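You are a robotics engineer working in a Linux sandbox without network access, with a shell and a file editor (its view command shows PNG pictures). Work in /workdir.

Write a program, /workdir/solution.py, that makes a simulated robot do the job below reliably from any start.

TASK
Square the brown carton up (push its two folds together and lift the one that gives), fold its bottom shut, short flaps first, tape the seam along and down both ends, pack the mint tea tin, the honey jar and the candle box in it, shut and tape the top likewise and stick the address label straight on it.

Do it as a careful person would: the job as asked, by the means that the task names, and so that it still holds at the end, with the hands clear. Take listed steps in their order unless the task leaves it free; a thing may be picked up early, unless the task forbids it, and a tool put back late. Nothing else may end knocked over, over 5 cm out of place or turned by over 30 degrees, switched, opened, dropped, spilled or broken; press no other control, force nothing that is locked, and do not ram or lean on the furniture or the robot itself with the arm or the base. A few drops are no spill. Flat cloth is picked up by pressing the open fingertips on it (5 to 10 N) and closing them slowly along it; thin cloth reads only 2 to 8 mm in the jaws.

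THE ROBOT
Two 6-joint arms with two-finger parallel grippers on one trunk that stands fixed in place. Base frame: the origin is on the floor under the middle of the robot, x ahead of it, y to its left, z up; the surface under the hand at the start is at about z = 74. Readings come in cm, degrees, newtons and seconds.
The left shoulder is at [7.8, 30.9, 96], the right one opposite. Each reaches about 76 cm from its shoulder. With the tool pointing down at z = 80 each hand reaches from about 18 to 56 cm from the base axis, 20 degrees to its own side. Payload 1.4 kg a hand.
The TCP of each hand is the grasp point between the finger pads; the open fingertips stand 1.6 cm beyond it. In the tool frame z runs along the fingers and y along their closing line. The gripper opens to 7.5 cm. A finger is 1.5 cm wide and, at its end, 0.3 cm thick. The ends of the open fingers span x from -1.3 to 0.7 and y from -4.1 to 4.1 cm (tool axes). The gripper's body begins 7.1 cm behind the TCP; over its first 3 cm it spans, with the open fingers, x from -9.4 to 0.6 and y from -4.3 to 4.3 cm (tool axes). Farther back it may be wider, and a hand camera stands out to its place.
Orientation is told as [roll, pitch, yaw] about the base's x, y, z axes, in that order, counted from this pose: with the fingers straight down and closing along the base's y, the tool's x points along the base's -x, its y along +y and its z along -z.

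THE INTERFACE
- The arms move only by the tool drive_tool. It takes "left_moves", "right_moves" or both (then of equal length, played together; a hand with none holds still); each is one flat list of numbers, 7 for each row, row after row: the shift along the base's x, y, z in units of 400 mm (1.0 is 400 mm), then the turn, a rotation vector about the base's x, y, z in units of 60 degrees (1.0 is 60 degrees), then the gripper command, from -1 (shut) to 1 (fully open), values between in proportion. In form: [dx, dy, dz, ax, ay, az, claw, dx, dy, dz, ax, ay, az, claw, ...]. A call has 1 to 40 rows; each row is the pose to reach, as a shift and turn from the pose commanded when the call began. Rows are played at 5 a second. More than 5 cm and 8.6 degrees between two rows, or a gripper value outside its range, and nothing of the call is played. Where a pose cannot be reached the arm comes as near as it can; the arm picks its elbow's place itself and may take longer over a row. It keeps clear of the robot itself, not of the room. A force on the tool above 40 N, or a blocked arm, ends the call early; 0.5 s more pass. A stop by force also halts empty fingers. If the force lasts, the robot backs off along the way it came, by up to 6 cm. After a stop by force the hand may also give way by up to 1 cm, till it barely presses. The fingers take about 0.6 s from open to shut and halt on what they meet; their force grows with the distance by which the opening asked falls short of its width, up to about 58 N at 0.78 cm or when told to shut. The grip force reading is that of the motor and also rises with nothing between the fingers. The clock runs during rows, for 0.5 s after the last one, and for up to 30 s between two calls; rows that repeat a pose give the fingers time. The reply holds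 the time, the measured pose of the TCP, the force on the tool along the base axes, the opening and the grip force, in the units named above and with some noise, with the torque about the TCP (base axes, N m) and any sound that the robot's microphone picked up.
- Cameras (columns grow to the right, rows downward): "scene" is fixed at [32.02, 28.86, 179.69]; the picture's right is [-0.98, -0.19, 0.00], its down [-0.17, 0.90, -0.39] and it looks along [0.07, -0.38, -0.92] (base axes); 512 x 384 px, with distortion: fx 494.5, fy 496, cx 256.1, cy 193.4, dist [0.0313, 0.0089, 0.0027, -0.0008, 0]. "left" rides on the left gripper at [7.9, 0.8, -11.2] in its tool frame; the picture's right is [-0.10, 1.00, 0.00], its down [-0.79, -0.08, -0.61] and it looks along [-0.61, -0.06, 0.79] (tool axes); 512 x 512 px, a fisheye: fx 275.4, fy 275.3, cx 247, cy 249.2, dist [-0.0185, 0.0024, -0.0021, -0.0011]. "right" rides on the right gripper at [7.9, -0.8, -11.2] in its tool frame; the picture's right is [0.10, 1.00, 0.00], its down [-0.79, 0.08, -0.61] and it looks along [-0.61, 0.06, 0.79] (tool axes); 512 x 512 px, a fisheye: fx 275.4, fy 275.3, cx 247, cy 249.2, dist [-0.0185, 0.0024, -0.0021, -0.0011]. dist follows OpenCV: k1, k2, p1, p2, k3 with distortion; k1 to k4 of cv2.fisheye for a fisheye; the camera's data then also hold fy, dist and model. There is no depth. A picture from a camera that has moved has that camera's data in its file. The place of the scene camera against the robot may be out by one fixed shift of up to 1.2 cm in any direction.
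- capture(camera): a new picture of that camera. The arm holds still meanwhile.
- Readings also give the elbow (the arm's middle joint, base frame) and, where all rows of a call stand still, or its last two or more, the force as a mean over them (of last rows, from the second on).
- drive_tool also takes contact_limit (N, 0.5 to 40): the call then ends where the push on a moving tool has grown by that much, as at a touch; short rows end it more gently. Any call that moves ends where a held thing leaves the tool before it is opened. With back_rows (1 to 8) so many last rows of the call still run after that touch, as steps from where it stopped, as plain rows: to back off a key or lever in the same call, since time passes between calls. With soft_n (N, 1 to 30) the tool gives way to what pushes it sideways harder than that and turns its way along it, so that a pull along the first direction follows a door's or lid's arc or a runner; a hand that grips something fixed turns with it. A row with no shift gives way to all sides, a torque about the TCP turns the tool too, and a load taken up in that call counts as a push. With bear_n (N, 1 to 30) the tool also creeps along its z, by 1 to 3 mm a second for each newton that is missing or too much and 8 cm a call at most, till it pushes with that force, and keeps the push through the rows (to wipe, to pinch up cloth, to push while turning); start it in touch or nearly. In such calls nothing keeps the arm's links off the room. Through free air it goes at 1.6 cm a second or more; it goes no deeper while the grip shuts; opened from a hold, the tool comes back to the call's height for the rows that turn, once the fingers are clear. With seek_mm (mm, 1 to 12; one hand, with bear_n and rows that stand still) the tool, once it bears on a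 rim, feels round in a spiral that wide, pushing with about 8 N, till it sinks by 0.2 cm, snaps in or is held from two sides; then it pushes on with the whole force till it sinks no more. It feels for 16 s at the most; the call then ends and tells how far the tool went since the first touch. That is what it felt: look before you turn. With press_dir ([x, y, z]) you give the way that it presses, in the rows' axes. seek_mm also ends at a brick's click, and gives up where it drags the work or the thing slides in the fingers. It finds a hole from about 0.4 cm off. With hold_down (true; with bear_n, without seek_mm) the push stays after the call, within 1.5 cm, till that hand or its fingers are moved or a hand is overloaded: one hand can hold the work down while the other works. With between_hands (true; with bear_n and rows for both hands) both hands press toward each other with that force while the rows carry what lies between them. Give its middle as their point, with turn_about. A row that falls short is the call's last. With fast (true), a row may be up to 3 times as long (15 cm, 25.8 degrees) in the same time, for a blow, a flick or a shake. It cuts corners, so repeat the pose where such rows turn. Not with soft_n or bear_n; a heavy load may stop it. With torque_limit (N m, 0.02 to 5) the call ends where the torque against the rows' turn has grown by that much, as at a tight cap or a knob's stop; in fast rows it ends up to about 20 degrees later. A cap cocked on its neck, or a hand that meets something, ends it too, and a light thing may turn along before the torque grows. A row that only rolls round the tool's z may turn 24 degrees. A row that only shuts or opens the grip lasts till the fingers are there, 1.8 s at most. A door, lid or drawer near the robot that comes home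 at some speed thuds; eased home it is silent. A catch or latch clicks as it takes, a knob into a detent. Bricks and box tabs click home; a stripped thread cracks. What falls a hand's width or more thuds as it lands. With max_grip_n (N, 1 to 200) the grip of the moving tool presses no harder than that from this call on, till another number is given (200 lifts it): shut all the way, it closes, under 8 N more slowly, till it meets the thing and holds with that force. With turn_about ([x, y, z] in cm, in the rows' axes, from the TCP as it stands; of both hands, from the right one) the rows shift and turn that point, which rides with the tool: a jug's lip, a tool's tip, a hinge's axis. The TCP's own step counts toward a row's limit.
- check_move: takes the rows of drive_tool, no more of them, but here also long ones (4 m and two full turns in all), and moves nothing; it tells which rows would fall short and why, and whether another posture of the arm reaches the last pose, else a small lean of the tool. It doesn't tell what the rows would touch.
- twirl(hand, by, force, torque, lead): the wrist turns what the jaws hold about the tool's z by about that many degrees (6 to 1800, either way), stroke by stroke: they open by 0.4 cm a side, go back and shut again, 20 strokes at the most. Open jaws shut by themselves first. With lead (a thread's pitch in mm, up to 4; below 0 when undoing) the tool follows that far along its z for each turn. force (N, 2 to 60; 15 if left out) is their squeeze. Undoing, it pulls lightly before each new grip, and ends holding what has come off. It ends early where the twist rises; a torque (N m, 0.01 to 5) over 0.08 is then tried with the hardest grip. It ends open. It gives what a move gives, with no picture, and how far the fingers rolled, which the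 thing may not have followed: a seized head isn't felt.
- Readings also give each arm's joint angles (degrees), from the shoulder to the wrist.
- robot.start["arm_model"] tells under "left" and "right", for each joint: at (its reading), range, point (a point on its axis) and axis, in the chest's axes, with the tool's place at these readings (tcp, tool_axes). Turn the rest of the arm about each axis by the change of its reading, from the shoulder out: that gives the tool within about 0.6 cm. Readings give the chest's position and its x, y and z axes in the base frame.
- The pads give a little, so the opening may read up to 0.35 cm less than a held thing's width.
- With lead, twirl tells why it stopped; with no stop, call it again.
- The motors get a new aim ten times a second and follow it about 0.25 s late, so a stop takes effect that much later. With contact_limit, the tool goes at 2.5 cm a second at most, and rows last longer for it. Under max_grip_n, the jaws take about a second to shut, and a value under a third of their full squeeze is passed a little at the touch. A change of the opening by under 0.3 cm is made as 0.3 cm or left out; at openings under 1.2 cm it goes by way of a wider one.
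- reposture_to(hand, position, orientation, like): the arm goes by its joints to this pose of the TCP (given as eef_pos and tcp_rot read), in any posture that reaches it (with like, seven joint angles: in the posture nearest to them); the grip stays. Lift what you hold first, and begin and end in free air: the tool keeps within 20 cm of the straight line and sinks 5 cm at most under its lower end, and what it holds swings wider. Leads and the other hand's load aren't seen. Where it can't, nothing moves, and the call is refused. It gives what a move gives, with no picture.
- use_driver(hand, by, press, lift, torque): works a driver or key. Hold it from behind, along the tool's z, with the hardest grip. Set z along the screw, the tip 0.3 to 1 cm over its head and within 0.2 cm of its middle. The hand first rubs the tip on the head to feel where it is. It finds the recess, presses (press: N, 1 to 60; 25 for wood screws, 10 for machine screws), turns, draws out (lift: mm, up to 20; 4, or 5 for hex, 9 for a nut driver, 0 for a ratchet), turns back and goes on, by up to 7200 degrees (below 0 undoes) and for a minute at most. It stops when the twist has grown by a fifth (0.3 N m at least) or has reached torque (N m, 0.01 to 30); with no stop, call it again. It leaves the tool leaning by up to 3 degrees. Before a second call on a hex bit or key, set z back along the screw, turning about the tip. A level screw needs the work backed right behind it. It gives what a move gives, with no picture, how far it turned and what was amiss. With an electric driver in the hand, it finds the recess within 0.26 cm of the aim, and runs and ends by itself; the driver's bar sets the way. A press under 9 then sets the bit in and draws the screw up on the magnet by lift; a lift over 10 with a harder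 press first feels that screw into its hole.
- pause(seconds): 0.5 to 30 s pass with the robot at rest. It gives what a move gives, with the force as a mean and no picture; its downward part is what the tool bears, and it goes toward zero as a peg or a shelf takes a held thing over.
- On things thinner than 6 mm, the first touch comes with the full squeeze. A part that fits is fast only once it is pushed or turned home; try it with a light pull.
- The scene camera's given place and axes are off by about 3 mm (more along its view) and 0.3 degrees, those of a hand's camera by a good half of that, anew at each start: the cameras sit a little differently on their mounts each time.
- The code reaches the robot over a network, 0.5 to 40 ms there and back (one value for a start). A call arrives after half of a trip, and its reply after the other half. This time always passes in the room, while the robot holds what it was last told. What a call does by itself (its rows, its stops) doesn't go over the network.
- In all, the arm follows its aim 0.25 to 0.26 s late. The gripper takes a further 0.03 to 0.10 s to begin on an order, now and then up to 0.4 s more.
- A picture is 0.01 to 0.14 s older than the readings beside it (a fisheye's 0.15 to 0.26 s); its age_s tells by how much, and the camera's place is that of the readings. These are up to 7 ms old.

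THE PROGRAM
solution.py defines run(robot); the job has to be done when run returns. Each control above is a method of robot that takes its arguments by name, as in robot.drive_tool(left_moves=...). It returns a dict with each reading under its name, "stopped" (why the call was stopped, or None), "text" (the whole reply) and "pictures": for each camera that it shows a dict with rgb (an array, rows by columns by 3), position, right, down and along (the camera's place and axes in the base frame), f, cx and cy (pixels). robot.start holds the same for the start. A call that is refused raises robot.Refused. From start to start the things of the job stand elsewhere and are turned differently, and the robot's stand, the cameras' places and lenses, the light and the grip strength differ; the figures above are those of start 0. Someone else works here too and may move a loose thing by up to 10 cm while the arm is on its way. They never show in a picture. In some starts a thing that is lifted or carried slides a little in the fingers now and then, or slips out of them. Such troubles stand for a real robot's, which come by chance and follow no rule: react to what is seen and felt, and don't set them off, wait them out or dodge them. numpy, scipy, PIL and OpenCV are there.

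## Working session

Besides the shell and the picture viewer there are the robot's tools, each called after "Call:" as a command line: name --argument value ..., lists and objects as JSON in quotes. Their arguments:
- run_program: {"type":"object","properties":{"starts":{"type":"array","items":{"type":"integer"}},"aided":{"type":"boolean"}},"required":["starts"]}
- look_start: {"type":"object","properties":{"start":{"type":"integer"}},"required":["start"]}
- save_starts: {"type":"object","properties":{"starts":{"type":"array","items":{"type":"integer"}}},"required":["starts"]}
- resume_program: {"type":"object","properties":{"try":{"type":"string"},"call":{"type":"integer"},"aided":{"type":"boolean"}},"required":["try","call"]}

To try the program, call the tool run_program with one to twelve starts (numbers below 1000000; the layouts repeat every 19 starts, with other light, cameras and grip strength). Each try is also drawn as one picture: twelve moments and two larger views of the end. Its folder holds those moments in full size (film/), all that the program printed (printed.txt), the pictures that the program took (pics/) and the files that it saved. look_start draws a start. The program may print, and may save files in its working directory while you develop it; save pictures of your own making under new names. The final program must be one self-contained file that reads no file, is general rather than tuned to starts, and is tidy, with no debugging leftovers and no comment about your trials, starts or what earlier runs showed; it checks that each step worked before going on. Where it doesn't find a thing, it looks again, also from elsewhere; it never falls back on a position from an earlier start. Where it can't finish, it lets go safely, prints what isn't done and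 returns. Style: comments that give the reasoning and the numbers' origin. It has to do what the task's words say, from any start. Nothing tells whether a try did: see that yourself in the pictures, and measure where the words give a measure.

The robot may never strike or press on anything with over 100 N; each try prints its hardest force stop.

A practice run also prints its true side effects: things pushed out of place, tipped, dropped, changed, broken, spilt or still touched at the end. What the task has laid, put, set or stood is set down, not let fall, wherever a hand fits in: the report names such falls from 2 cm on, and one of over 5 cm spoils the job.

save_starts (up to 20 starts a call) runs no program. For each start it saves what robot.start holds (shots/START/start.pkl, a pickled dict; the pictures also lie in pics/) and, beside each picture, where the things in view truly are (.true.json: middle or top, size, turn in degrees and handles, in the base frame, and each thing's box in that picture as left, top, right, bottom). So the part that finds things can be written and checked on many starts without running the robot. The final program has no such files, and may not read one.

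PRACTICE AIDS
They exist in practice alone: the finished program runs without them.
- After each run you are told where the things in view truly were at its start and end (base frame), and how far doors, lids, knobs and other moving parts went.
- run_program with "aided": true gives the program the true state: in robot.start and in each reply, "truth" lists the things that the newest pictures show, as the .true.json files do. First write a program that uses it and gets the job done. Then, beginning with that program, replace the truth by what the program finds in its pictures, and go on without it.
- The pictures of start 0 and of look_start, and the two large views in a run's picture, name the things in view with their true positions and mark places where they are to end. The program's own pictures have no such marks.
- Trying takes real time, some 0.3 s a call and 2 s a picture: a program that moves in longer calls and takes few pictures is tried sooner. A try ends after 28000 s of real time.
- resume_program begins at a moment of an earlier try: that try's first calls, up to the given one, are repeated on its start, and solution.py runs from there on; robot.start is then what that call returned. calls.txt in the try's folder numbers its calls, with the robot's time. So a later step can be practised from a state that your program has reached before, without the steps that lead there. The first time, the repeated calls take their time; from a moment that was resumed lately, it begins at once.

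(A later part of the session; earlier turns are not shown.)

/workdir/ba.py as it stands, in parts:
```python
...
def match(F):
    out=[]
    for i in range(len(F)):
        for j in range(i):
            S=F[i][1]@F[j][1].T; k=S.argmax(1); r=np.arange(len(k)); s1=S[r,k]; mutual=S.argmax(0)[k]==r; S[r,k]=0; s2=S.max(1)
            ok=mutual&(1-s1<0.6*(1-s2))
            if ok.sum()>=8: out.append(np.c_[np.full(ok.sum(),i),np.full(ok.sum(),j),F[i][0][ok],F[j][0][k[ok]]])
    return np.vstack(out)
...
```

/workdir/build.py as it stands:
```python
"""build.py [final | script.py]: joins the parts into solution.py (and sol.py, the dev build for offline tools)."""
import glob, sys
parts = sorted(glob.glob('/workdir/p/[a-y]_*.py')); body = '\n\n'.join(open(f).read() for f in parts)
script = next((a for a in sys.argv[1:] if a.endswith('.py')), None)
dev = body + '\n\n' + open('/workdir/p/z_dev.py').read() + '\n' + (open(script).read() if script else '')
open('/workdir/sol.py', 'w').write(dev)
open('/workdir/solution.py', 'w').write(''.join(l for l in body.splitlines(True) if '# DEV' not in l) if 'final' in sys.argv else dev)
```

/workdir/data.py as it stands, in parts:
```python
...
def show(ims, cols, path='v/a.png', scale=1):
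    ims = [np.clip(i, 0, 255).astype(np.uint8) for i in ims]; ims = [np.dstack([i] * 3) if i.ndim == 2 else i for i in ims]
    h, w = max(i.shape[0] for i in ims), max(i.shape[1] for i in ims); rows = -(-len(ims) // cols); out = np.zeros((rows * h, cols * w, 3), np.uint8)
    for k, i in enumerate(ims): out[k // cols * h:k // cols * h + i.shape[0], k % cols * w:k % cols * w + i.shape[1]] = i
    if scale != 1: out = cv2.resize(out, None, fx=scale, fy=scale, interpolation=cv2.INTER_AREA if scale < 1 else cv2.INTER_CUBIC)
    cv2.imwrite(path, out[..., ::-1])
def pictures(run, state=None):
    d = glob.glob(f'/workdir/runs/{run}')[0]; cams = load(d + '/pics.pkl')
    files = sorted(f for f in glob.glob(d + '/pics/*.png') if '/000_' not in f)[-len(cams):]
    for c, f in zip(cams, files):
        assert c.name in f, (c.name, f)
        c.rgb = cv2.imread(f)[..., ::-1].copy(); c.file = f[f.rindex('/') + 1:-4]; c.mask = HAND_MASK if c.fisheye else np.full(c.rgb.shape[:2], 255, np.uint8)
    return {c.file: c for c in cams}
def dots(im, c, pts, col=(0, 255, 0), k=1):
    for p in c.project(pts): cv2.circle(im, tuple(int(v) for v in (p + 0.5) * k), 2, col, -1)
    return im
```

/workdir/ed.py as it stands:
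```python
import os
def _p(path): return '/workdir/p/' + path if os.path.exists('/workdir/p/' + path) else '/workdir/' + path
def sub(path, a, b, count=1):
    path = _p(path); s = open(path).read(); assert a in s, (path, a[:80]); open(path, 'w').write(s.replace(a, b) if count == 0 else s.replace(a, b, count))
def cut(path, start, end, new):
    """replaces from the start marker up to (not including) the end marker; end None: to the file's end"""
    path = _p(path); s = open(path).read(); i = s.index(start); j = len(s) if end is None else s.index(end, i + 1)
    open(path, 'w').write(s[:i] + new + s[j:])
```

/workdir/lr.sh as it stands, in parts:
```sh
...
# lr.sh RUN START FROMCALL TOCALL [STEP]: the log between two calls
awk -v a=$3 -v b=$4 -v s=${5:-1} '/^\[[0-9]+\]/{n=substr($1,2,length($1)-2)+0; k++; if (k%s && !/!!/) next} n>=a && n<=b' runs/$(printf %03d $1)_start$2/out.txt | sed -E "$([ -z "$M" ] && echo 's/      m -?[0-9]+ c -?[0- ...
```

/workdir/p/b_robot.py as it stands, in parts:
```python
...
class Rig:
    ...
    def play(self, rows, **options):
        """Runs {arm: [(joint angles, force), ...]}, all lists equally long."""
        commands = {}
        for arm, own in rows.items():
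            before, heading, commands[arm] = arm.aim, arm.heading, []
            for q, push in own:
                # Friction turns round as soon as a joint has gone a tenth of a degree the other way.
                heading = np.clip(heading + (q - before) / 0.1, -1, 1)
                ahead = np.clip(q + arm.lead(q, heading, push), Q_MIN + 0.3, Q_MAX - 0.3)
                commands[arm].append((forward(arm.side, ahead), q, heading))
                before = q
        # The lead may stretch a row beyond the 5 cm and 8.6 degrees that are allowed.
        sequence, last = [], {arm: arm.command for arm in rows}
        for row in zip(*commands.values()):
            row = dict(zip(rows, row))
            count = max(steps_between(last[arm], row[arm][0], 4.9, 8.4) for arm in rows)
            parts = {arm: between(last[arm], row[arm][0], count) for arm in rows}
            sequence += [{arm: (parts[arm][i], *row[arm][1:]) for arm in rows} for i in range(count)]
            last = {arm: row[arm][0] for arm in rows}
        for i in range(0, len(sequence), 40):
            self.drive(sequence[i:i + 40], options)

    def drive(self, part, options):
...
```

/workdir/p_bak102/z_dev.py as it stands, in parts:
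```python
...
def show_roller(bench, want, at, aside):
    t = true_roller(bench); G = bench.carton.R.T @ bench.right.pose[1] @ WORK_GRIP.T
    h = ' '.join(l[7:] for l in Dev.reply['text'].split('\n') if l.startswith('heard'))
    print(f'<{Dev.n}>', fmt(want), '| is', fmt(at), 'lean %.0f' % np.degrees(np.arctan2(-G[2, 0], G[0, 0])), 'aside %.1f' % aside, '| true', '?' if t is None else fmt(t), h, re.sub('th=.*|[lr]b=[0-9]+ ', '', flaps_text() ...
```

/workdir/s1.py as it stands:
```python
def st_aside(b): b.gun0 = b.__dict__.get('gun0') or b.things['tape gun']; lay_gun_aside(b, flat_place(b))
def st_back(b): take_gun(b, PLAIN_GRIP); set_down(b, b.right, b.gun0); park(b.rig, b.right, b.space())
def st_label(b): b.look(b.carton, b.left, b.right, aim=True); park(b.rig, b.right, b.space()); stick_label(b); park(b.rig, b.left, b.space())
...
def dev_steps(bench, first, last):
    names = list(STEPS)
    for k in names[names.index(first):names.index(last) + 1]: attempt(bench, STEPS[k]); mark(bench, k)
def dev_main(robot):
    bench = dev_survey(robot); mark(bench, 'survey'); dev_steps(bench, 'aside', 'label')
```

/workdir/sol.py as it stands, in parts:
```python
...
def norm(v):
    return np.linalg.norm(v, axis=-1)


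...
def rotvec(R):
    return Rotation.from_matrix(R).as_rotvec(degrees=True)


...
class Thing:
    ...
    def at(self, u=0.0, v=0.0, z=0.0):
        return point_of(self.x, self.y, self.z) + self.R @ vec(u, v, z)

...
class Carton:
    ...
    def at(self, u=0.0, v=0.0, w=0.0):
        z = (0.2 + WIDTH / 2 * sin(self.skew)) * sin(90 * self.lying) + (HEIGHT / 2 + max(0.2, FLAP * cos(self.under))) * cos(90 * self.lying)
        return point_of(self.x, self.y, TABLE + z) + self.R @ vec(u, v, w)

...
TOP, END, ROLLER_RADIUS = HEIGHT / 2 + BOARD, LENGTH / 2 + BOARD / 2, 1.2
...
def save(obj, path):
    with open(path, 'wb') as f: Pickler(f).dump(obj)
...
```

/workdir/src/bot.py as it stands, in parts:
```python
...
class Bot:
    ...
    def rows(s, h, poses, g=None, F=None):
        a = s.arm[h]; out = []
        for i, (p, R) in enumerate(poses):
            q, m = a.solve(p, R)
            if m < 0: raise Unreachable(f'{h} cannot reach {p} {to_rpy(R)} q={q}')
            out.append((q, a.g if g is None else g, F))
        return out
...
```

```bash
cd /workdir && python3 - <<'EOF'
from ed import *
sub('b_robot.py', '''        for i in range(0, len(sequence), 40):
            self.drive(sequence[i:i + 40], options)
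''', '''        while sequence:
            # A call has up to 40 rows. Its turns count from its start, and would flip round at 180 degrees.
            turns = [max(norm(rotvec(row[arm][0][1] @ arm.command[1].T)) for arm in rows) for row in sequence[:40]]
            count = next((i for i, turn in enumerate(turns) if turn > 165), 40)
            self.drive(sequence[:count], options)
            sequence = sequence[count:]
''')
EOF
grep -h 'SIGHT\|TAPE' runs/102*/out.txt; grep -h '^<' runs/102_start2/out.txt | cut -d' ' -f2-
```

```text
  SIGHT 15.6 -0.2 7.0 [15.8 -0.5  6.9] -0.2199288618274171
  TAPE right end 14 11 14 14 12 11 11 11 11 10 8 6 4 2 1 0 [0.  1.  0.1]
  TAPE seam 28 25 26 27 27 27 28 28 28 28 29 29 28 28 26 16 16 16 16 15 16 [0.7 1.  1. ]
  TAPE left end 41 41 43 44 46 46 45 44 43 38 18 10 8 6 4 3 [1. 0. 1.]
  SIGHT 15.7 0.1 6.7 [15.7  1.7  6.7] 1.5936089970194762
  SIGHT 15.2 -0.6 6.9 [15.   0.3  6.4] 0.9241050154308343
  SIGHT 15.7 -0.2 7.3 [15.5  0.2  7.2] 0.3682606475701276
  SIGHT 15.6 -0.2 6.9 [15.9  0.3  6.8] 0.510010281680203
15.0 -2.8 F 0.0 0.0 | is 15.4 0.1 -2.8 L123 a-0.1 | T 15.3 0.7 -3.1 
12.9 -2.0 F 0.0 0.0 | is 12.9 -0.1 -2.1 L124 a-0.0 | T 12.8 0.4 -2.8 
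12.4 -1.0 F 3.0 0.0 | is 12.7 -0.2 -1.4 L124 a0.1 | T 12.7 0.2 -2.1 
12.4 0.1 F 5.5 2.0 | is 12.3 -0.3 0.7 L125 a0.3 | T 12.7 0.2 -0.2 
12.4 1.6 F 5.5 1.6 | is 12.3 0.1 2.2 L123 a0.2 | T 12.8 0.8 1.3 rip
12.4 3.1 F 5.5 1.2 | is 12.3 0.1 3.5 L121 a0.2 | T 12.9 0.6 2.5 
12.4 3.8 F 4.0 0.9 | is 12.5 0.1 3.9 L120 a0.1 | T 12.7 0.6 3.1 
12.4 4.5 F 4.0 0.9 | is 12.5 0.1 5.0 L119 a0.0 | T 12.9 0.5 4.1 rip
12.4 5.2 F 4.0 0.5 | is 12.4 0.0 5.1 L118 a0.0 | T 12.7 0.4 4.3 
12.4 5.9 F 4.0 0.6 | is 11.9 -0.1 6.4 L119 a0.1 | T 12.1 0.3 5.8 rip
12.4 6.6 F 4.0 0.2 | is 10.1 -0.3 7.4 L123 a0.2 | T 10.1 0.2 6.8 
9.8 6.6 F 0.0 1.0 | is 8.0 0.0 7.2 L116 a0.2 | T 7.9 0.6 6.5 
9.8 6.6 F 0.0 -0.6 | is 8.4 0.1 7.1 L115 a0.1 | T 8.3 0.6 6.4 
9.8 6.6 F 0.0 -1.8 | is 8.9 0.1 7.1 L114 a0.1 | T 8.6 0.7 6.4 
9.8 6.6 F 0.0 -2.0 | is 9.0 0.1 7.1 L114 a0.0 | T 8.5 0.7 6.5 
9.8 6.3 F 3.0 -2.0 | is 9.2 0.1 6.9 L113 a0.0 | T 8.7 0.8 6.4 rip
9.8 6.3 F 5.5 -2.0 | is 9.4 0.0 6.8 L113 a-0.0 | T 8.7 0.8 6.3 
7.9 6.3 F 5.5 1.0 | is 6.7 -0.1 6.8 L106 a0.0 | T 6.5 0.4 6.4 rip
6.4 6.3 F 5.5 0.2 | is 6.3 0.2 6.9 L99 a-0.1 | T 6.2 0.8 6.3 
4.9 6.3 F 5.5 0.1 | is 5.6 0.4 6.9 L96 a-0.3 | T 5.6 1.2 6.4 
3.4 6.3 F 5.5 0.6 | is 3.8 0.2 6.9 L95 a-0.5 | T 4.0 0.8 6.4 rip
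1.9 6.3 F 5.5 0.9 | is 2.0 0.0 6.9 L94 a-0.5 | T 2.1 0.8 6.3 rip
2.0 6.3 F 5.5 0.0 | is 2.2 -0.0 6.9 L94 a-0.5 | T 2.0 0.9 6.3 
0.7 6.3 F 5.5 1.0 | is 0.1 -0.0 7.0 L90 a-0.5 | T -0.0 0.7 6.3 rip
-0.8 6.3 F 5.5 0.6 | is -1.1 0.3 7.0 L83 a-0.6 | T -0.8 0.9 6.3 rip
-2.3 6.3 F 5.5 0.4 | is -2.3 0.1 7.0 L77 a-0.7 | T -2.0 0.9 6.4 rip
-3.8 6.3 F 5.5 0.4 | is -3.9 -0.0 7.0 L71 a-0.7 | T -3.6 0.9 6.4 
-5.3 6.3 F 5.5 0.3 | is -5.4 -0.1 7.0 L62 a-0.6 | T -5.0 0.8 6.3 rip
-6.8 6.3 F 5.5 0.3 | is -6.8 -0.2 6.9 L53 a-0.5 | T -6.4 0.5 6.3 rip
-8.3 6.3 F 5.5 0.3 | is -8.0 -0.3 6.9 L44 a-0.3 | T -7.2 0.1 6.4 
-9.8 6.3 F 5.5 0.5 | is -9.3 -0.5 6.8 L37 a-0.0 | T -8.5 -0.0 6.4 rip
-10.5 6.3 F 4.0 0.8 | is -10.2 -0.1 6.8 L37 a0.0 | T -9.3 0.4 6.4 
-11.2 6.3 F 4.0 1.1 | is -11.1 0.1 6.9 L37 a-0.0 | T -10.2 0.6 6.4 rip
-11.9 6.3 F 4.0 1.1 | is -14.1 0.6 5.1 L42 a-0.4 | T -13.5 1.2 4.3 
-12.7 4.3 F 0.0 1.1 | is -13.5 -0.3 3.6 L38 a-0.2 | T -12.8 0.6 3.0 
-12.7 4.3 F 0.0 0.5 | is -13.3 -0.1 3.8 L38 a-0.1 | T -12.8 0.7 3.0 
-12.4 4.3 F 3.0 0.5 | is -13.1 -0.1 3.9 L37 a-0.1 | T -12.9 0.8 3.2 rip
-12.4 4.3 F 5.5 0.5 | is -12.4 -0.1 4.0 L37 a0.0 | T -12.7 0.9 3.2 
-12.4 2.5 F 5.5 1.1 | is -12.4 -0.0 2.4 L36 a0.1 | T -12.7 0.9 1.8 rip
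-12.4 1.0 F 5.5 1.1 | is -12.4 -0.1 1.0 L36 a0.1 | T -12.7 1.0 0.3 
-12.4 -0.5 F 5.5 1.1 | is -12.4 -0.0 -0.6 L36 a0.1 | T -12.7 1.0 -1.3 
-12.4 -2.0 F 5.5 1.0 | is -12.5 -0.0 -1.9 L36 a0.1 | T -12.7 1.0 -2.6 
-12.4 -1.9 F 4.0 0.0 | is -12.3 0.0 -1.6 L44 a0.1 | T -12.7 0.9 -2.4 
-12.4 -1.6 F 4.0 0.0 | is -12.4 1.2 0.1 L55 a-0.6 | T -13.0 2.2 -0.7 
-15.4 1.1 F 0.0 0.0 | is -15.5 -0.4 1.2 L55 a-0.4 | T -15.9 0.6 0.3 
-16.4 10.5 F 0.0 0.0 | is -16.4 -0.1 10.6 L60 a-0.3 | T -17.1 0.8 9.7 snap
15.5 10.5 F 0.0 0.0 | is 16.4 -0.4 10.2 L101 a-0.0 | T 15.6 -1.3 9.6 
the fingers missed the carton's flap
```

```bash
cd /workdir && cat > st.py <<'EOF'
"""stroke summaries: st.py RUN [starts] [-v]"""
import sys,glob,re
r=int(sys.argv[1]); S=[a for a in sys.argv[2:] if a.isdigit()]
for d in sorted(glob.glob(f'runs/{r:03d}_start*'),key=lambda d:int(d.split('start')[1])):
    s=d.split('start')[1]
    if S and s not in S: continue
    row=[]
    def flush():
        if row:
            lat=[t[1]-i[1] for i,t,p,h in row if t]; v=[t[1] for i,t,p,h in row if t and p>0] or [0]
            P=[t for i,t,p,h in row if t and p>0]
            R=[t[2] for t in P if t[0]>12.0]; T=[t[0] for t in P if 6<t[2]<6.6 and abs(t[0])<11.5]; L=[t[2] for t in P if -13<t[0]<-12.2]
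            f=lambda a:'%.1f..%.1f'%(min(a),max(a)) if a else '-'
            print(s,head,'n',len(row),'T-is',' '.join('%.1f'%x for x in lat[::6]+lat[-1:]),'| v',f(v),'R',f(R),'T',f(T),'L',f(L),'rips',sum('rip' in x[3] for x in row),'snap@',[k-len(row) for k,x in enumerate(row) if 'snap' in x[3]]); row.clear()
    for l in open(d+'/out.txt'):
        if 'SIGHT' in l: flush(); head='err '+' '.join('%.1f'%float(x) for x in l.split(']')[-1].split()) if ']' in l else l.strip()
        m=re.match(r'<\d+> .* F (\S+) \S+ \| is (\S+) (\S+) (\S+) .*\| T (\?|\S+ \S+ \S+) ?(.*)',l)
        if m: row.append(([float(x) for x in m.groups()[1:4]],None if m[5]=='?' else [float(x) for x in m[5].split()],float(m[1]),m[6]))
        if 'TAPE' in l: flush(); print('   ',l.strip()[:130])
    flush()
EOF
python3 st.py 102; grep -h '^<' runs/102_start6/out.txt | cut -d' ' -f2- | sed -n '8,20p;32,50p'
```

```text
2 err -0.2 n 47 T-is 0.6 0.5 0.5 0.6 0.6 0.5 0.9 0.9 -0.9 | v -0.0..2.2 R -2.1..5.8 T -10.2..8.7 L -2.6..3.2 rips 16 snap@ [-2]
    TAPE right end 14 11 14 14 12 11 11 11 11 10 8 6 4 2 1 0 [0.  1.  0.1]
    TAPE seam 28 25 26 27 27 27 28 28 28 28 29 29 28 28 26 16 16 16 16 15 16 [0.7 1.  1. ]
    TAPE left end 41 41 43 44 46 46 45 44 43 38 18 10 8 6 4 3 [1. 0. 1.]
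6 err 1.6 n 44 T-is 0.1 -0.1 -0.1 -0.3 -0.3 -0.5 0.0 0.2 -1.7 | v -0.9..0.7 R -1.4..5.4 T -11.1..9.6 L -2.4..3.3 rips 17 snap@ [-2]
7 err 0.9 n 30 T-is 0.4 0.2 0.1 0.3 0.3 0.2 | v -1.1..0.7 R -2.1..4.6 T -7.2..9.5 L - rips 10 snap@ [-1]
7 err 0.4 n 30 T-is 0.3 -0.2 0.0 -0.1 -0.2 0.1 | v -1.3..0.6 R -1.5..5.0 T -7.6..9.5 L - rips 11 snap@ [-1]
9 err 0.5 n 29 T-is 0.2 -0.1 0.2 0.2 0.4 0.2 | v -1.1..0.6 R -1.5..5.4 T -6.4..9.4 L - rips 12 snap@ [-1]
12.4 3.9 F 4.0 0.6 | is 12.2 -0.1 4.1 L121 a0.1 | T 12.8 -0.3 3.9 
12.4 4.6 F 4.0 0.5 | is 12.2 -0.2 4.6 L120 a0.2 | T 12.8 -0.4 4.4 
12.4 5.3 F 4.0 0.5 | is 11.8 -0.0 5.7 L120 a0.2 | T 12.4 -0.2 5.4 
12.4 6.0 F 4.0 0.2 | is 8.0 -0.6 7.5 L126 a0.5 | T 8.3 -0.9 7.4 rip
9.5 6.6 F 0.0 0.0 | is 9.0 0.5 6.8 L112 a0.2 | T 9.3 0.3 6.8 
9.5 6.3 F 3.0 0.0 | is 9.5 0.4 6.3 L111 a-0.0 | T 9.4 0.3 6.4 
9.5 6.3 F 5.5 0.0 | is 9.6 0.3 6.2 L111 a-0.2 | T 9.6 0.3 6.2 
8.1 6.3 F 5.5 1.0 | is 7.1 -0.3 6.2 L107 a0.0 | T 7.3 -0.6 6.2 rip
6.6 6.3 F 5.5 0.3 | is 6.6 -0.1 6.3 L100 a0.1 | T 6.6 -0.5 6.3 rip
5.1 6.3 F 5.5 0.3 | is 5.3 0.2 6.3 L98 a0.0 | T 5.5 0.0 6.3 
3.6 6.3 F 5.5 0.5 | is 4.0 0.1 6.3 L96 a-0.1 | T 4.1 -0.2 6.3 rip
2.1 6.3 F 5.5 0.7 | is 2.1 0.1 6.3 L96 a-0.1 | T 2.2 -0.2 6.3 rip
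2.1 6.3 F 5.5 0.0 | is 2.2 0.1 6.3 L95 a-0.2 | T 2.2 -0.1 6.3 
-12.7 3.9 F 0.0 1.0 | is -13.0 -0.2 3.2 L37 a-0.2 | T -13.0 -0.3 3.0 
-12.7 3.9 F 0.0 0.4 | is -12.8 0.0 3.6 L36 a-0.2 | T -12.9 -0.4 3.4 
-12.4 3.9 F 3.0 0.4 | is -12.5 0.1 3.7 L36 a-0.3 | T -12.9 -0.2 3.3 
-12.4 3.9 F 5.5 0.4 | is -12.4 0.0 3.8 L36 a-0.3 | T -13.0 -0.1 3.3 rip
-12.4 2.3 F 5.5 1.0 | is -12.4 0.0 2.5 L36 a-0.3 | T -12.8 -0.2 2.0 rip
-12.4 0.8 F 5.5 1.1 | is -11.9 -0.4 0.7 L35 a-0.0 | T -12.9 -0.4 0.3 rip
-12.4 -0.7 F 5.5 1.0 | is -11.9 -0.3 -0.5 L35 a0.1 | T -12.8 -0.2 -0.8 
-12.4 -2.2 F 5.5 1.2 | is -11.9 -0.1 -2.0 L35 a0.2 | T -12.8 -0.1 -2.4 
-12.4 -2.0 F 4.0 0.0 | is -11.8 -0.1 -1.7 L43 a0.2 | T -12.7 -0.0 -2.1 
-12.4 -1.7 F 4.0 0.0 | is -11.8 0.7 -0.6 L54 a-0.2 | T -12.7 0.7 -0.8 
-14.8 0.4 F 0.0 0.0 | is -14.9 0.1 0.5 L55 a-0.2 | T -15.5 0.4 0.2 
-15.8 10.5 F 0.0 0.0 | is -15.9 0.1 10.8 L60 a-0.3 | T -17.0 0.3 10.5 snap
15.5 10.5 F 0.0 0.0 | is 16.3 -0.2 10.2 L101 a-0.2 | T 15.4 -1.9 10.3 
right hand would fall short: row 30 (row 30: the arm can't take that pose from this posture; short by 1.6 cm and 219.0 degrees; another posture of the arm reaches the last pose)
```

```bash
cd /workdir && python3 build.py s1.py && cat > t.py <<'EOF'
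from data import *
ims=[]; keep=[]
for s in (2,6,7,9):
    for k,c in pictures(f'102_start{s}').items():
        if hasattr(c,'sight'):
            carton,roller,true,pose=c.sight; im=c.rgb.copy(); keep.append(c)
            im=cv2.resize(im,None,fx=2,fy=2,interpolation=cv2.INTER_CUBIC)
            dots(im,c,np.array([carton.at(u,v,TOP) for u in (-3,4,11) for v in (-7.8,0,7.8)]),k=2); dots(im,c,np.array([carton.at(*roller+v*Y) for v in (-2.8,2.8)]),(0,0,255),k=2)
            ims.append(im[300:760,260:740][::-1,::-1])
save(keep,'sight102.pkl'); show(ims,3)
EOF
python3 t.py
```

```text
Traceback (most recent call last):
  File "/workdir/t.py", line 4, in <module>
    for k,c in pictures(f'102_start{s}').items():
               ~~~~~~~~^^^^^^^^^^^^^^^^^
  File "/workdir/data.py", line 15, in pictures
    assert c.name in f, (c.name, f)
           ^^^^^^^^^^^
AssertionError: ('right', '/workdir/runs/102_start2/pics/1018_left.png')
```

View /workdir/v/a.png

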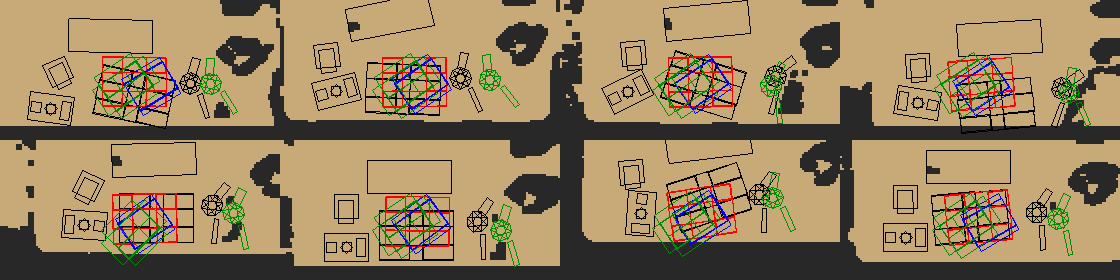

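```bash
cd /workdir && sed -i "s|files = sorted(f for f in glob.glob(d + '/pics/\*.png') if '/000_' not in f)\[-len(cams):\]|files = sorted((f for f in glob.glob(d + '/pics/*.png') if '/000_' not in f), key=lambda f: int(f.split('/')[-1].split('_')[0]))[-len(cams):]|" data.py && python3 t.py; for s in 7 9; do grep -a 'hold the\|UNREACH' runs/102_start$s/out.txt | grep -v 'degrees' | sed -E 's/.*(hand hold)/\1/; s/\| .*!!/!!/' | cut -c1-250; done; grep -a UNREACH runs/102_start7/out.txt | sed -E 's/\| .*!!/!!/' | head -2;  grep -a UNREACH runs/102_start9/out.txt | sed -E 's/\| .*!!/!!/' | sed -n 4p
```

```text
hand hold the carton for the tape gun left [-6.   0.  -0.1 35.6 -0. ] 0
hand hold the carton for the tape gun left [ -9.    6.  -22.4  65.3  86.6] 50
hand hold the carton for the tape gun left [-6.  -0.   0.2 36.1  0. ] 0
hand hold the carton for the tape gun left [ -9.    5.8 -26.   71.2  61. ] 33
hand hold the carton for the tape gun left [-6.   0.   0.1 36.   0. ] 0
hand hold the carton for the tape gun left [ -9.    5.5 -30.8  69.1  72.9] 21
[603] r 35.0 -1.2 108.6 e 0.1 -0.4 0.2 F -0 -4 0 gap 2.18 !! UNREACHABLE right hand would fall short: row 2 (row 2: the arm would meet the other arm; short by 1.1 cm and 2.0 degrees; no clear posture reaches the last pose from here; it does with the tool turned by [2.0.0.0] degrees about the base axes) 
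[610] r 51.0 -40.4 115.1 e 0.2 -0.5 -0.0 F -4 4 -9 gap 2.18 !! UNREACHABLE right hand would fall short: row 27 (row 27: joint 4 at its end (1 is at the shoulder); short by 1.2 cm and 177.0 degrees 
[554] r 28.7 -67.8 80.9 e 0.1 0.2 0.2 F 0 -0 -7 gap 2.18 !! UNREACHABLE right hand would fall short: row 27 (row 27: joint 4 at its end (1 is at the shoulder); short by 1.3 cm and 204.0 degrees 
```

View /workdir/v/a.png

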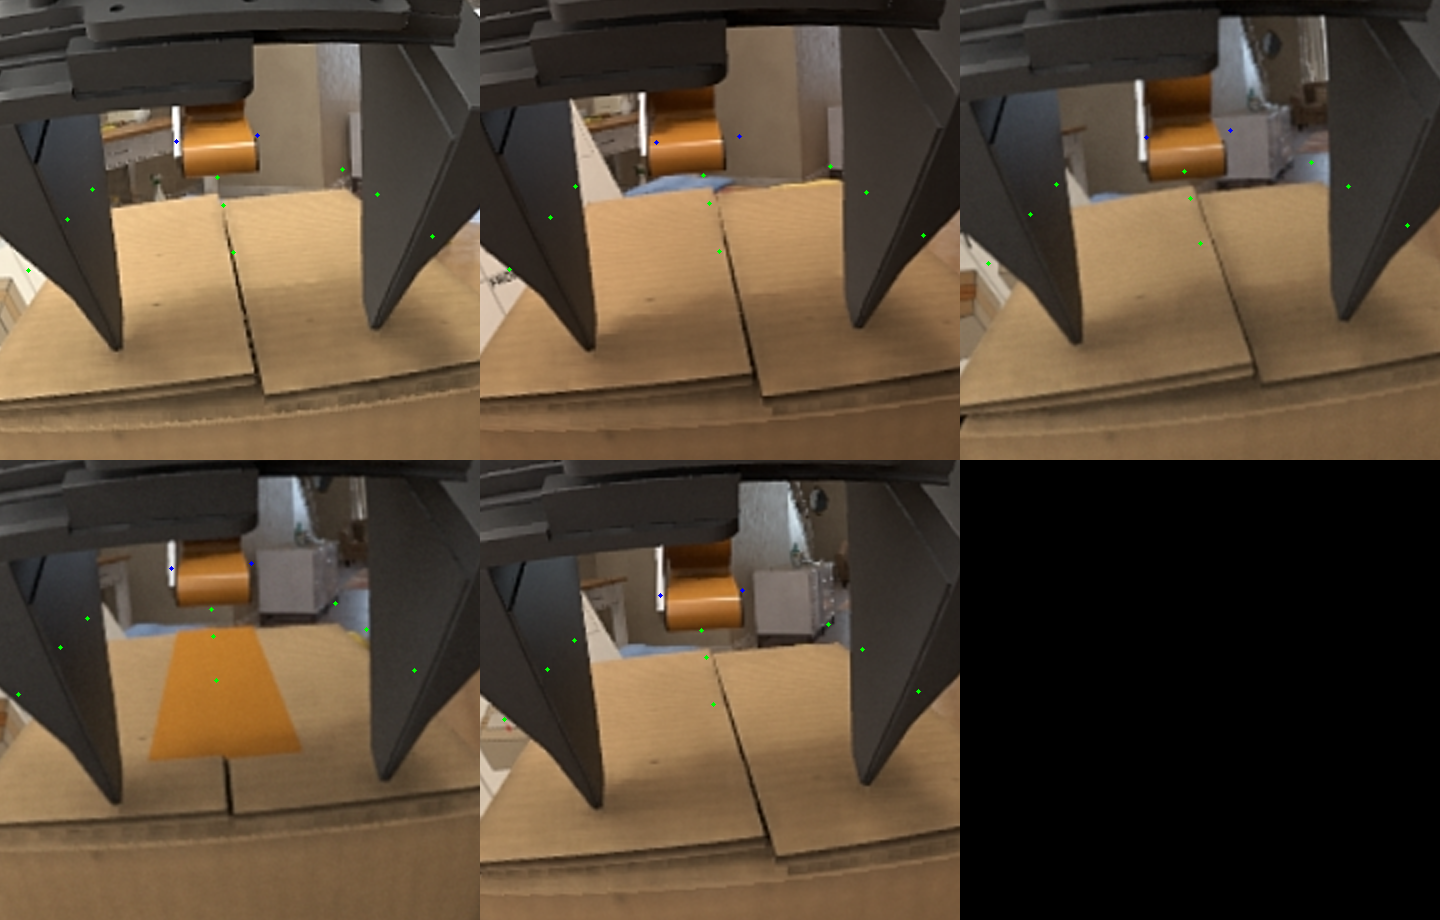

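```bash
cd /workdir && grep -an 'hand take\|MARK\|RETRY' runs/102_start1/out.txt | cut -c1-60 | sed -n '4,8p'; n=$(grep -an 'hand take' runs/102_start1/out.txt | sed -n 2p | cut -d: -f1); sed -n "$n,+62p" runs/102_start1/out.txt | sed -E 's/      m -?[0-9]+ c -?[0-9.]+//g; s/ F -?[0-9]+ -?[0-9]+ -?[0-9]+//g; s/[lr]b=[0-9]+ //g; s/th=[0-9]+ //' | cut -c1-170 | awk 'NR<12 || NR%2'
```

```text
100:      m 64 c 2.8      m 63 c 1.3      m 37 c 1.6      m 
141:MARK square call 280 cpu 28 clock None
150:  !! RETRY right hand would fall short: row 30, 31, 32, 
205:      m 30 c 5.3      m 10 c 9.0      m 31 c 5.3      m 
273:MARK bottom call 512 cpu 42 clock None
  hand take the carton by its flap left [ 0.8 48.9  0.8  3.5  5.7  0.6] 4
[384] l 48.4 -13.6 100.0 e -0.2 -0.2 -0.4 | Bb=-19 fb=-21 32.2 -21.5 86.4 y-60 t90
  LOOK carton 38.6 -17.9 -59.0 skew 87 moved -0.2 0.2 1.1 score 0.57 err -0.1 0.3 0.0 1.0
[388] l 46.5 -14.2 94.3 e -0.1 0.3 -0.5 | Bb=-19 fb=-21 32.2 -21.5 86.4 y-60 t90
[390] l 46.5 -14.2 94.3 e -0.1 0.0 -0.3 gap 0.29 | Bb=-18 fb=-21 32.4 -21.6 86.4 y-59 t90
[392] l 45.2 -16.2 94.3 e 0.2 0.2 -0.1 gap 0.29 | Bb=-18 fb=-21 31.6 -23.2 86.4 y-60 t89
[394] l 45.2 -16.2 94.3 e 0.1 0.1 -0.1 gap 0.29 | Bb=-18 fb=-21 31.5 -23.3 86.4 y-60 t89
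[396] l 45.2 -16.2 94.3 e 0.1 0.0 -0.1 gap 0.29 | Bb=-18 fb=-21 31.5 -23.3 86.4 y-60 t89
[398] l 45.2 -16.2 94.3 e 0.1 0.1 -0.1 gap 0.29 | Bb=-18 fb=-21 31.5 -23.3 86.4 y-60 t89
  tips right cost 2 [[0.34, 0.0, -0.94], [0.5, 0.0, -0.87]]
[400] r 27.5 -27.9 98.3 e -0.2 0.1 -0.1 | Bb=-18 fb=-21 31.5 -23.3 86.4 y-60 t89
[404] r 27.5 -27.9 98.3 e 0.1 0.1 0.0 | Bb=-18 fb=-21 31.5 -23.3 86.4 y-60 t89
[408] r 28.9 -27.6 96.4 e 0.0 -0.2 -0.1 | l 45.2 -16.2 94.3 e 0.1 0.0 -0.1 gap 0.29 | Bb=-18 fb=-21 31.4 -23.3 86.4 y-60 t89
[412] r 30.0 -26.9 97.1 e 0.1 -0.0 0.1 | l 45.2 -16.2 94.3 e 0.0 -0.0 -0.0 gap 0.29 | Bb=-18 fb=-19 31.4 -23.3 86.4 y-60 t89
[416] r 31.3 -26.2 97.5 e 0.6 0.2 0.3 | l 45.2 -16.2 94.3 e -0.6 -0.3 -0.0 gap 0.29 | Bb=-17 30.9 -23.5 86.6 y-60 t90
[420] r 32.6 -25.5 97.5 e 0.1 -0.0 0.0 | l 45.2 -16.2 94.3 e -0.7 -0.3 -0.2 gap 0.29 | Bb=-17 fb=12 30.6 -23.6 86.5 y-60 t90
[424] r 33.8 -24.7 97.1 e -0.3 -0.2 -0.2 | l 45.2 -16.2 94.3 e -0.2 0.1 -0.2 gap 0.29 | Bb=-17 fb=18 31.1 -23.2 86.5 y-60 t90
[428] r 35.0 -24.1 96.5 e -0.6 -0.3 -0.3 | l 45.2 -16.2 94.3 e 0.3 0.4 -0.3 gap 0.29 | Bb=-16 fb=24 31.7 -22.9 86.5 y-59 t90
[432] r 36.0 -23.5 95.5 e -0.3 -0.1 -0.2 | l 45.2 -16.2 94.3 e 0.6 0.4 -0.3 gap 0.29 | Bb=-16 fb=41 32.0 -22.8 86.5 y-59 t90
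[436] r 36.7 -23.1 94.3 e -0.2 -0.0 -0.3 | l 45.2 -16.2 94.3 e 0.6 0.4 -0.2 gap 0.29 | Bb=-16 fb=61 32.0 -22.8 86.4 y-59 t90
[440] r 37.2 -22.8 92.9 e -0.3 -0.1 -0.0 | l 45.2 -16.2 94.3 e 0.6 0.4 -0.2 gap 0.29 | Bb=-16 fb=76 32.0 -22.8 86.4 y-59 t90
[444] r 37.4 -22.7 91.7 e -0.1 -0.0 0.0 | l 45.2 -16.2 94.3 e 0.5 0.3 -0.1 gap 0.29 | Bb=-16 31.9 -22.9 86.4 y-60 t89
[448] l 45.2 -16.2 94.3 e -0.3 -0.4 0.2 | Bb=-15 32.1 -22.8 86.4 y-60 t90
  tips left cost 2 [[-0.1, -0.86, -0.5], [-0.05, -0.76, -0.64]]
[454] l 46.3 -9.4 97.3 e 0.2 0.0 -0.4 | Bb=-18 ft=-3 Bt=3 32.3 -22.6 86.4 y-60 t90
[458] l 46.3 -9.4 97.3 e 0.2 -0.0 -0.3 | Bb=-18 ft=-3 Bt=3 32.3 -22.6 86.4 y-60 t90
[462] l 45.5 -11.9 96.5 e 0.3 0.3 -0.0 | r 37.4 -22.7 91.7 e 0.4 0.2 -0.2 | Bb=-15 ft=-3 Bt=3 32.3 -22.6 86.4 y-60 t90
[466] l 44.4 -12.5 97.2 e 0.2 0.1 -0.4 | r 37.4 -22.7 91.7 e 0.4 0.2 -0.2 | ft=-3 Bt=3 32.3 -22.6 86.4 y-60 t90
[470] l 43.1 -13.3 97.5 e -0.9 -0.7 1.1 | r 37.4 -22.7 91.7 e 0.6 0.3 -0.1 | Bb=21 ft=-4 Bt=3 32.4 -22.6 86.4 y-60 t90
[474] l 41.8 -14.0 97.4 e -0.4 -0.2 0.6 | r 37.4 -22.7 91.7 e 0.6 0.4 -0.2 | Bb=28 ft=-4 Bt=4 32.5 -22.5 86.4 y-60 t90
[478] l 40.5 -14.7 97.1 e -0.0 0.2 -0.2 | r 37.4 -22.7 91.7 e 0.7 0.4 -0.1 | Bb=40 ft=-4 Bt=4 32.5 -22.5 86.4 y-60 t90
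[482] l 39.4 -15.4 96.3 e 0.3 0.3 -0.5 | r 37.4 -22.7 91.7 e 0.7 0.4 -0.2 | Bb=51 ft=-4 Bt=4 32.5 -22.5 86.4 y-60 t90
[486] l 38.4 -15.9 95.3 e 0.4 0.4 -0.8 | r 37.4 -22.7 91.7 e 0.6 0.3 -0.2 | Bb=64 ft=-4 Bt=4 32.5 -22.5 86.4 y-60 t90
[490] l 37.7 -16.4 94.1 e 0.4 0.3 -0.6 | r 37.4 -22.7 91.7 e 0.6 0.3 -0.2 | Bb=76 ft=-4 32.5 -22.5 86.4 y-60 t90
[494] l 37.2 -16.6 92.7 e -1.5 -0.5 -0.2 | r 37.4 -22.7 91.7 e 0.6 0.3 -0.2 | Bb=66 ft=-4 32.5 -22.5 86.4 y-60 t90
[498] l 37.1 -16.7 91.7 e -1.1 -0.3 0.1 | r 37.4 -22.7 91.7 e 0.7 0.4 -0.2 | Bb=70 ft=-5 32.7 -22.4 86.4 y-60 t90
[503] r 33.5 -24.6 99.0 e 0.2 0.0 0.2 | Bb=40 fb=53 Bt=2 33.9 -21.4 86.4 y-63 t90
```

```bash
cd /workdir && ls && wc -l p/*.py && cat s1.py && ls runs 2>/dev/null | tail -20
```

```text
a.txt
b.txt
ba.py
ba2.py
ba3.py
ba4.py
ba5.py
build.py
cal
cal.py
data.py
dd.sh
dry.py
e.py
e1.py
e2.py
ed.py
fake.py
fitf.py
fitm.py
last.sh
lay.py
lg.sh
lo.sh
lr.sh
mont.py
over.py
p
p_bak102
pics
plot.py
q1.py
q2.py
q3.py
q4.py
q5.py
runs
s1.py
short.sh
shots
sight.pkl
sight102.pkl
sm.sh
sol.py
solution.py
src
st.py
start0
statics.py
t.py
t1.py
t2.py
t3.py
t4.py
t5.py
t6.py
t7.py
v
x1.py
x2.py
xw.py
zoom.py
   222 p/a_base.py
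   270 p/b_robot.py
   298 p/c_plan.py
    92 p/d_calib.py
   170 p/e_things.py
   155 p/f_see.py
   165 p/g_bench.py
   100 p/h_gun.py
   353 p/i_square.py
   145 p/j_flaps.py
   214 p/k_tape.py
    86 p/l_pack.py
    68 p/m_label.py
    69 p/n_run.py
    93 p/z_dev.py
  2500 total
def st_aside(b): b.gun0 = b.__dict__.get('gun0') or b.things['tape gun']; lay_gun_aside(b, flat_place(b))
def st_back(b): take_gun(b, PLAIN_GRIP); set_down(b, b.right, b.gun0); park(b.rig, b.right, b.space())
def st_label(b): b.look(b.carton, b.left, b.right, aim=True); park(b.rig, b.right, b.space()); stick_label(b); park(b.rig, b.left, b.space())
STEPS = dict(aside=st_aside, open=open_carton, square=square_up, bottom=fold_bottom, tape=tape_seam, over=turn_over, spread=open_top, tin=lambda b: pack(b, TIN.name), jar=lambda b: pack(b, JAR.name),
             candles=lambda b: pack(b, CANDLES.name), top=fold_top, tape2=tape_seam, back=st_back, label=st_label)
def dev_steps(bench, first, last):
    names = list(STEPS)
    for k in names[names.index(first):names.index(last) + 1]: attempt(bench, STEPS[k]); mark(bench, k)
def dev_main(robot):
    bench = dev_survey(robot); mark(bench, 'survey'); dev_steps(bench, 'aside', 'label')
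099_start0
100_start0
101_start0
101_start13
101_start18
101_start2
101_start4
101_start5
101_start7
101_start9
102_start0
102_start1
102_start18
102_start2
102_start3
102_start4
102_start6
102_start7
102_start8
102_start9
```

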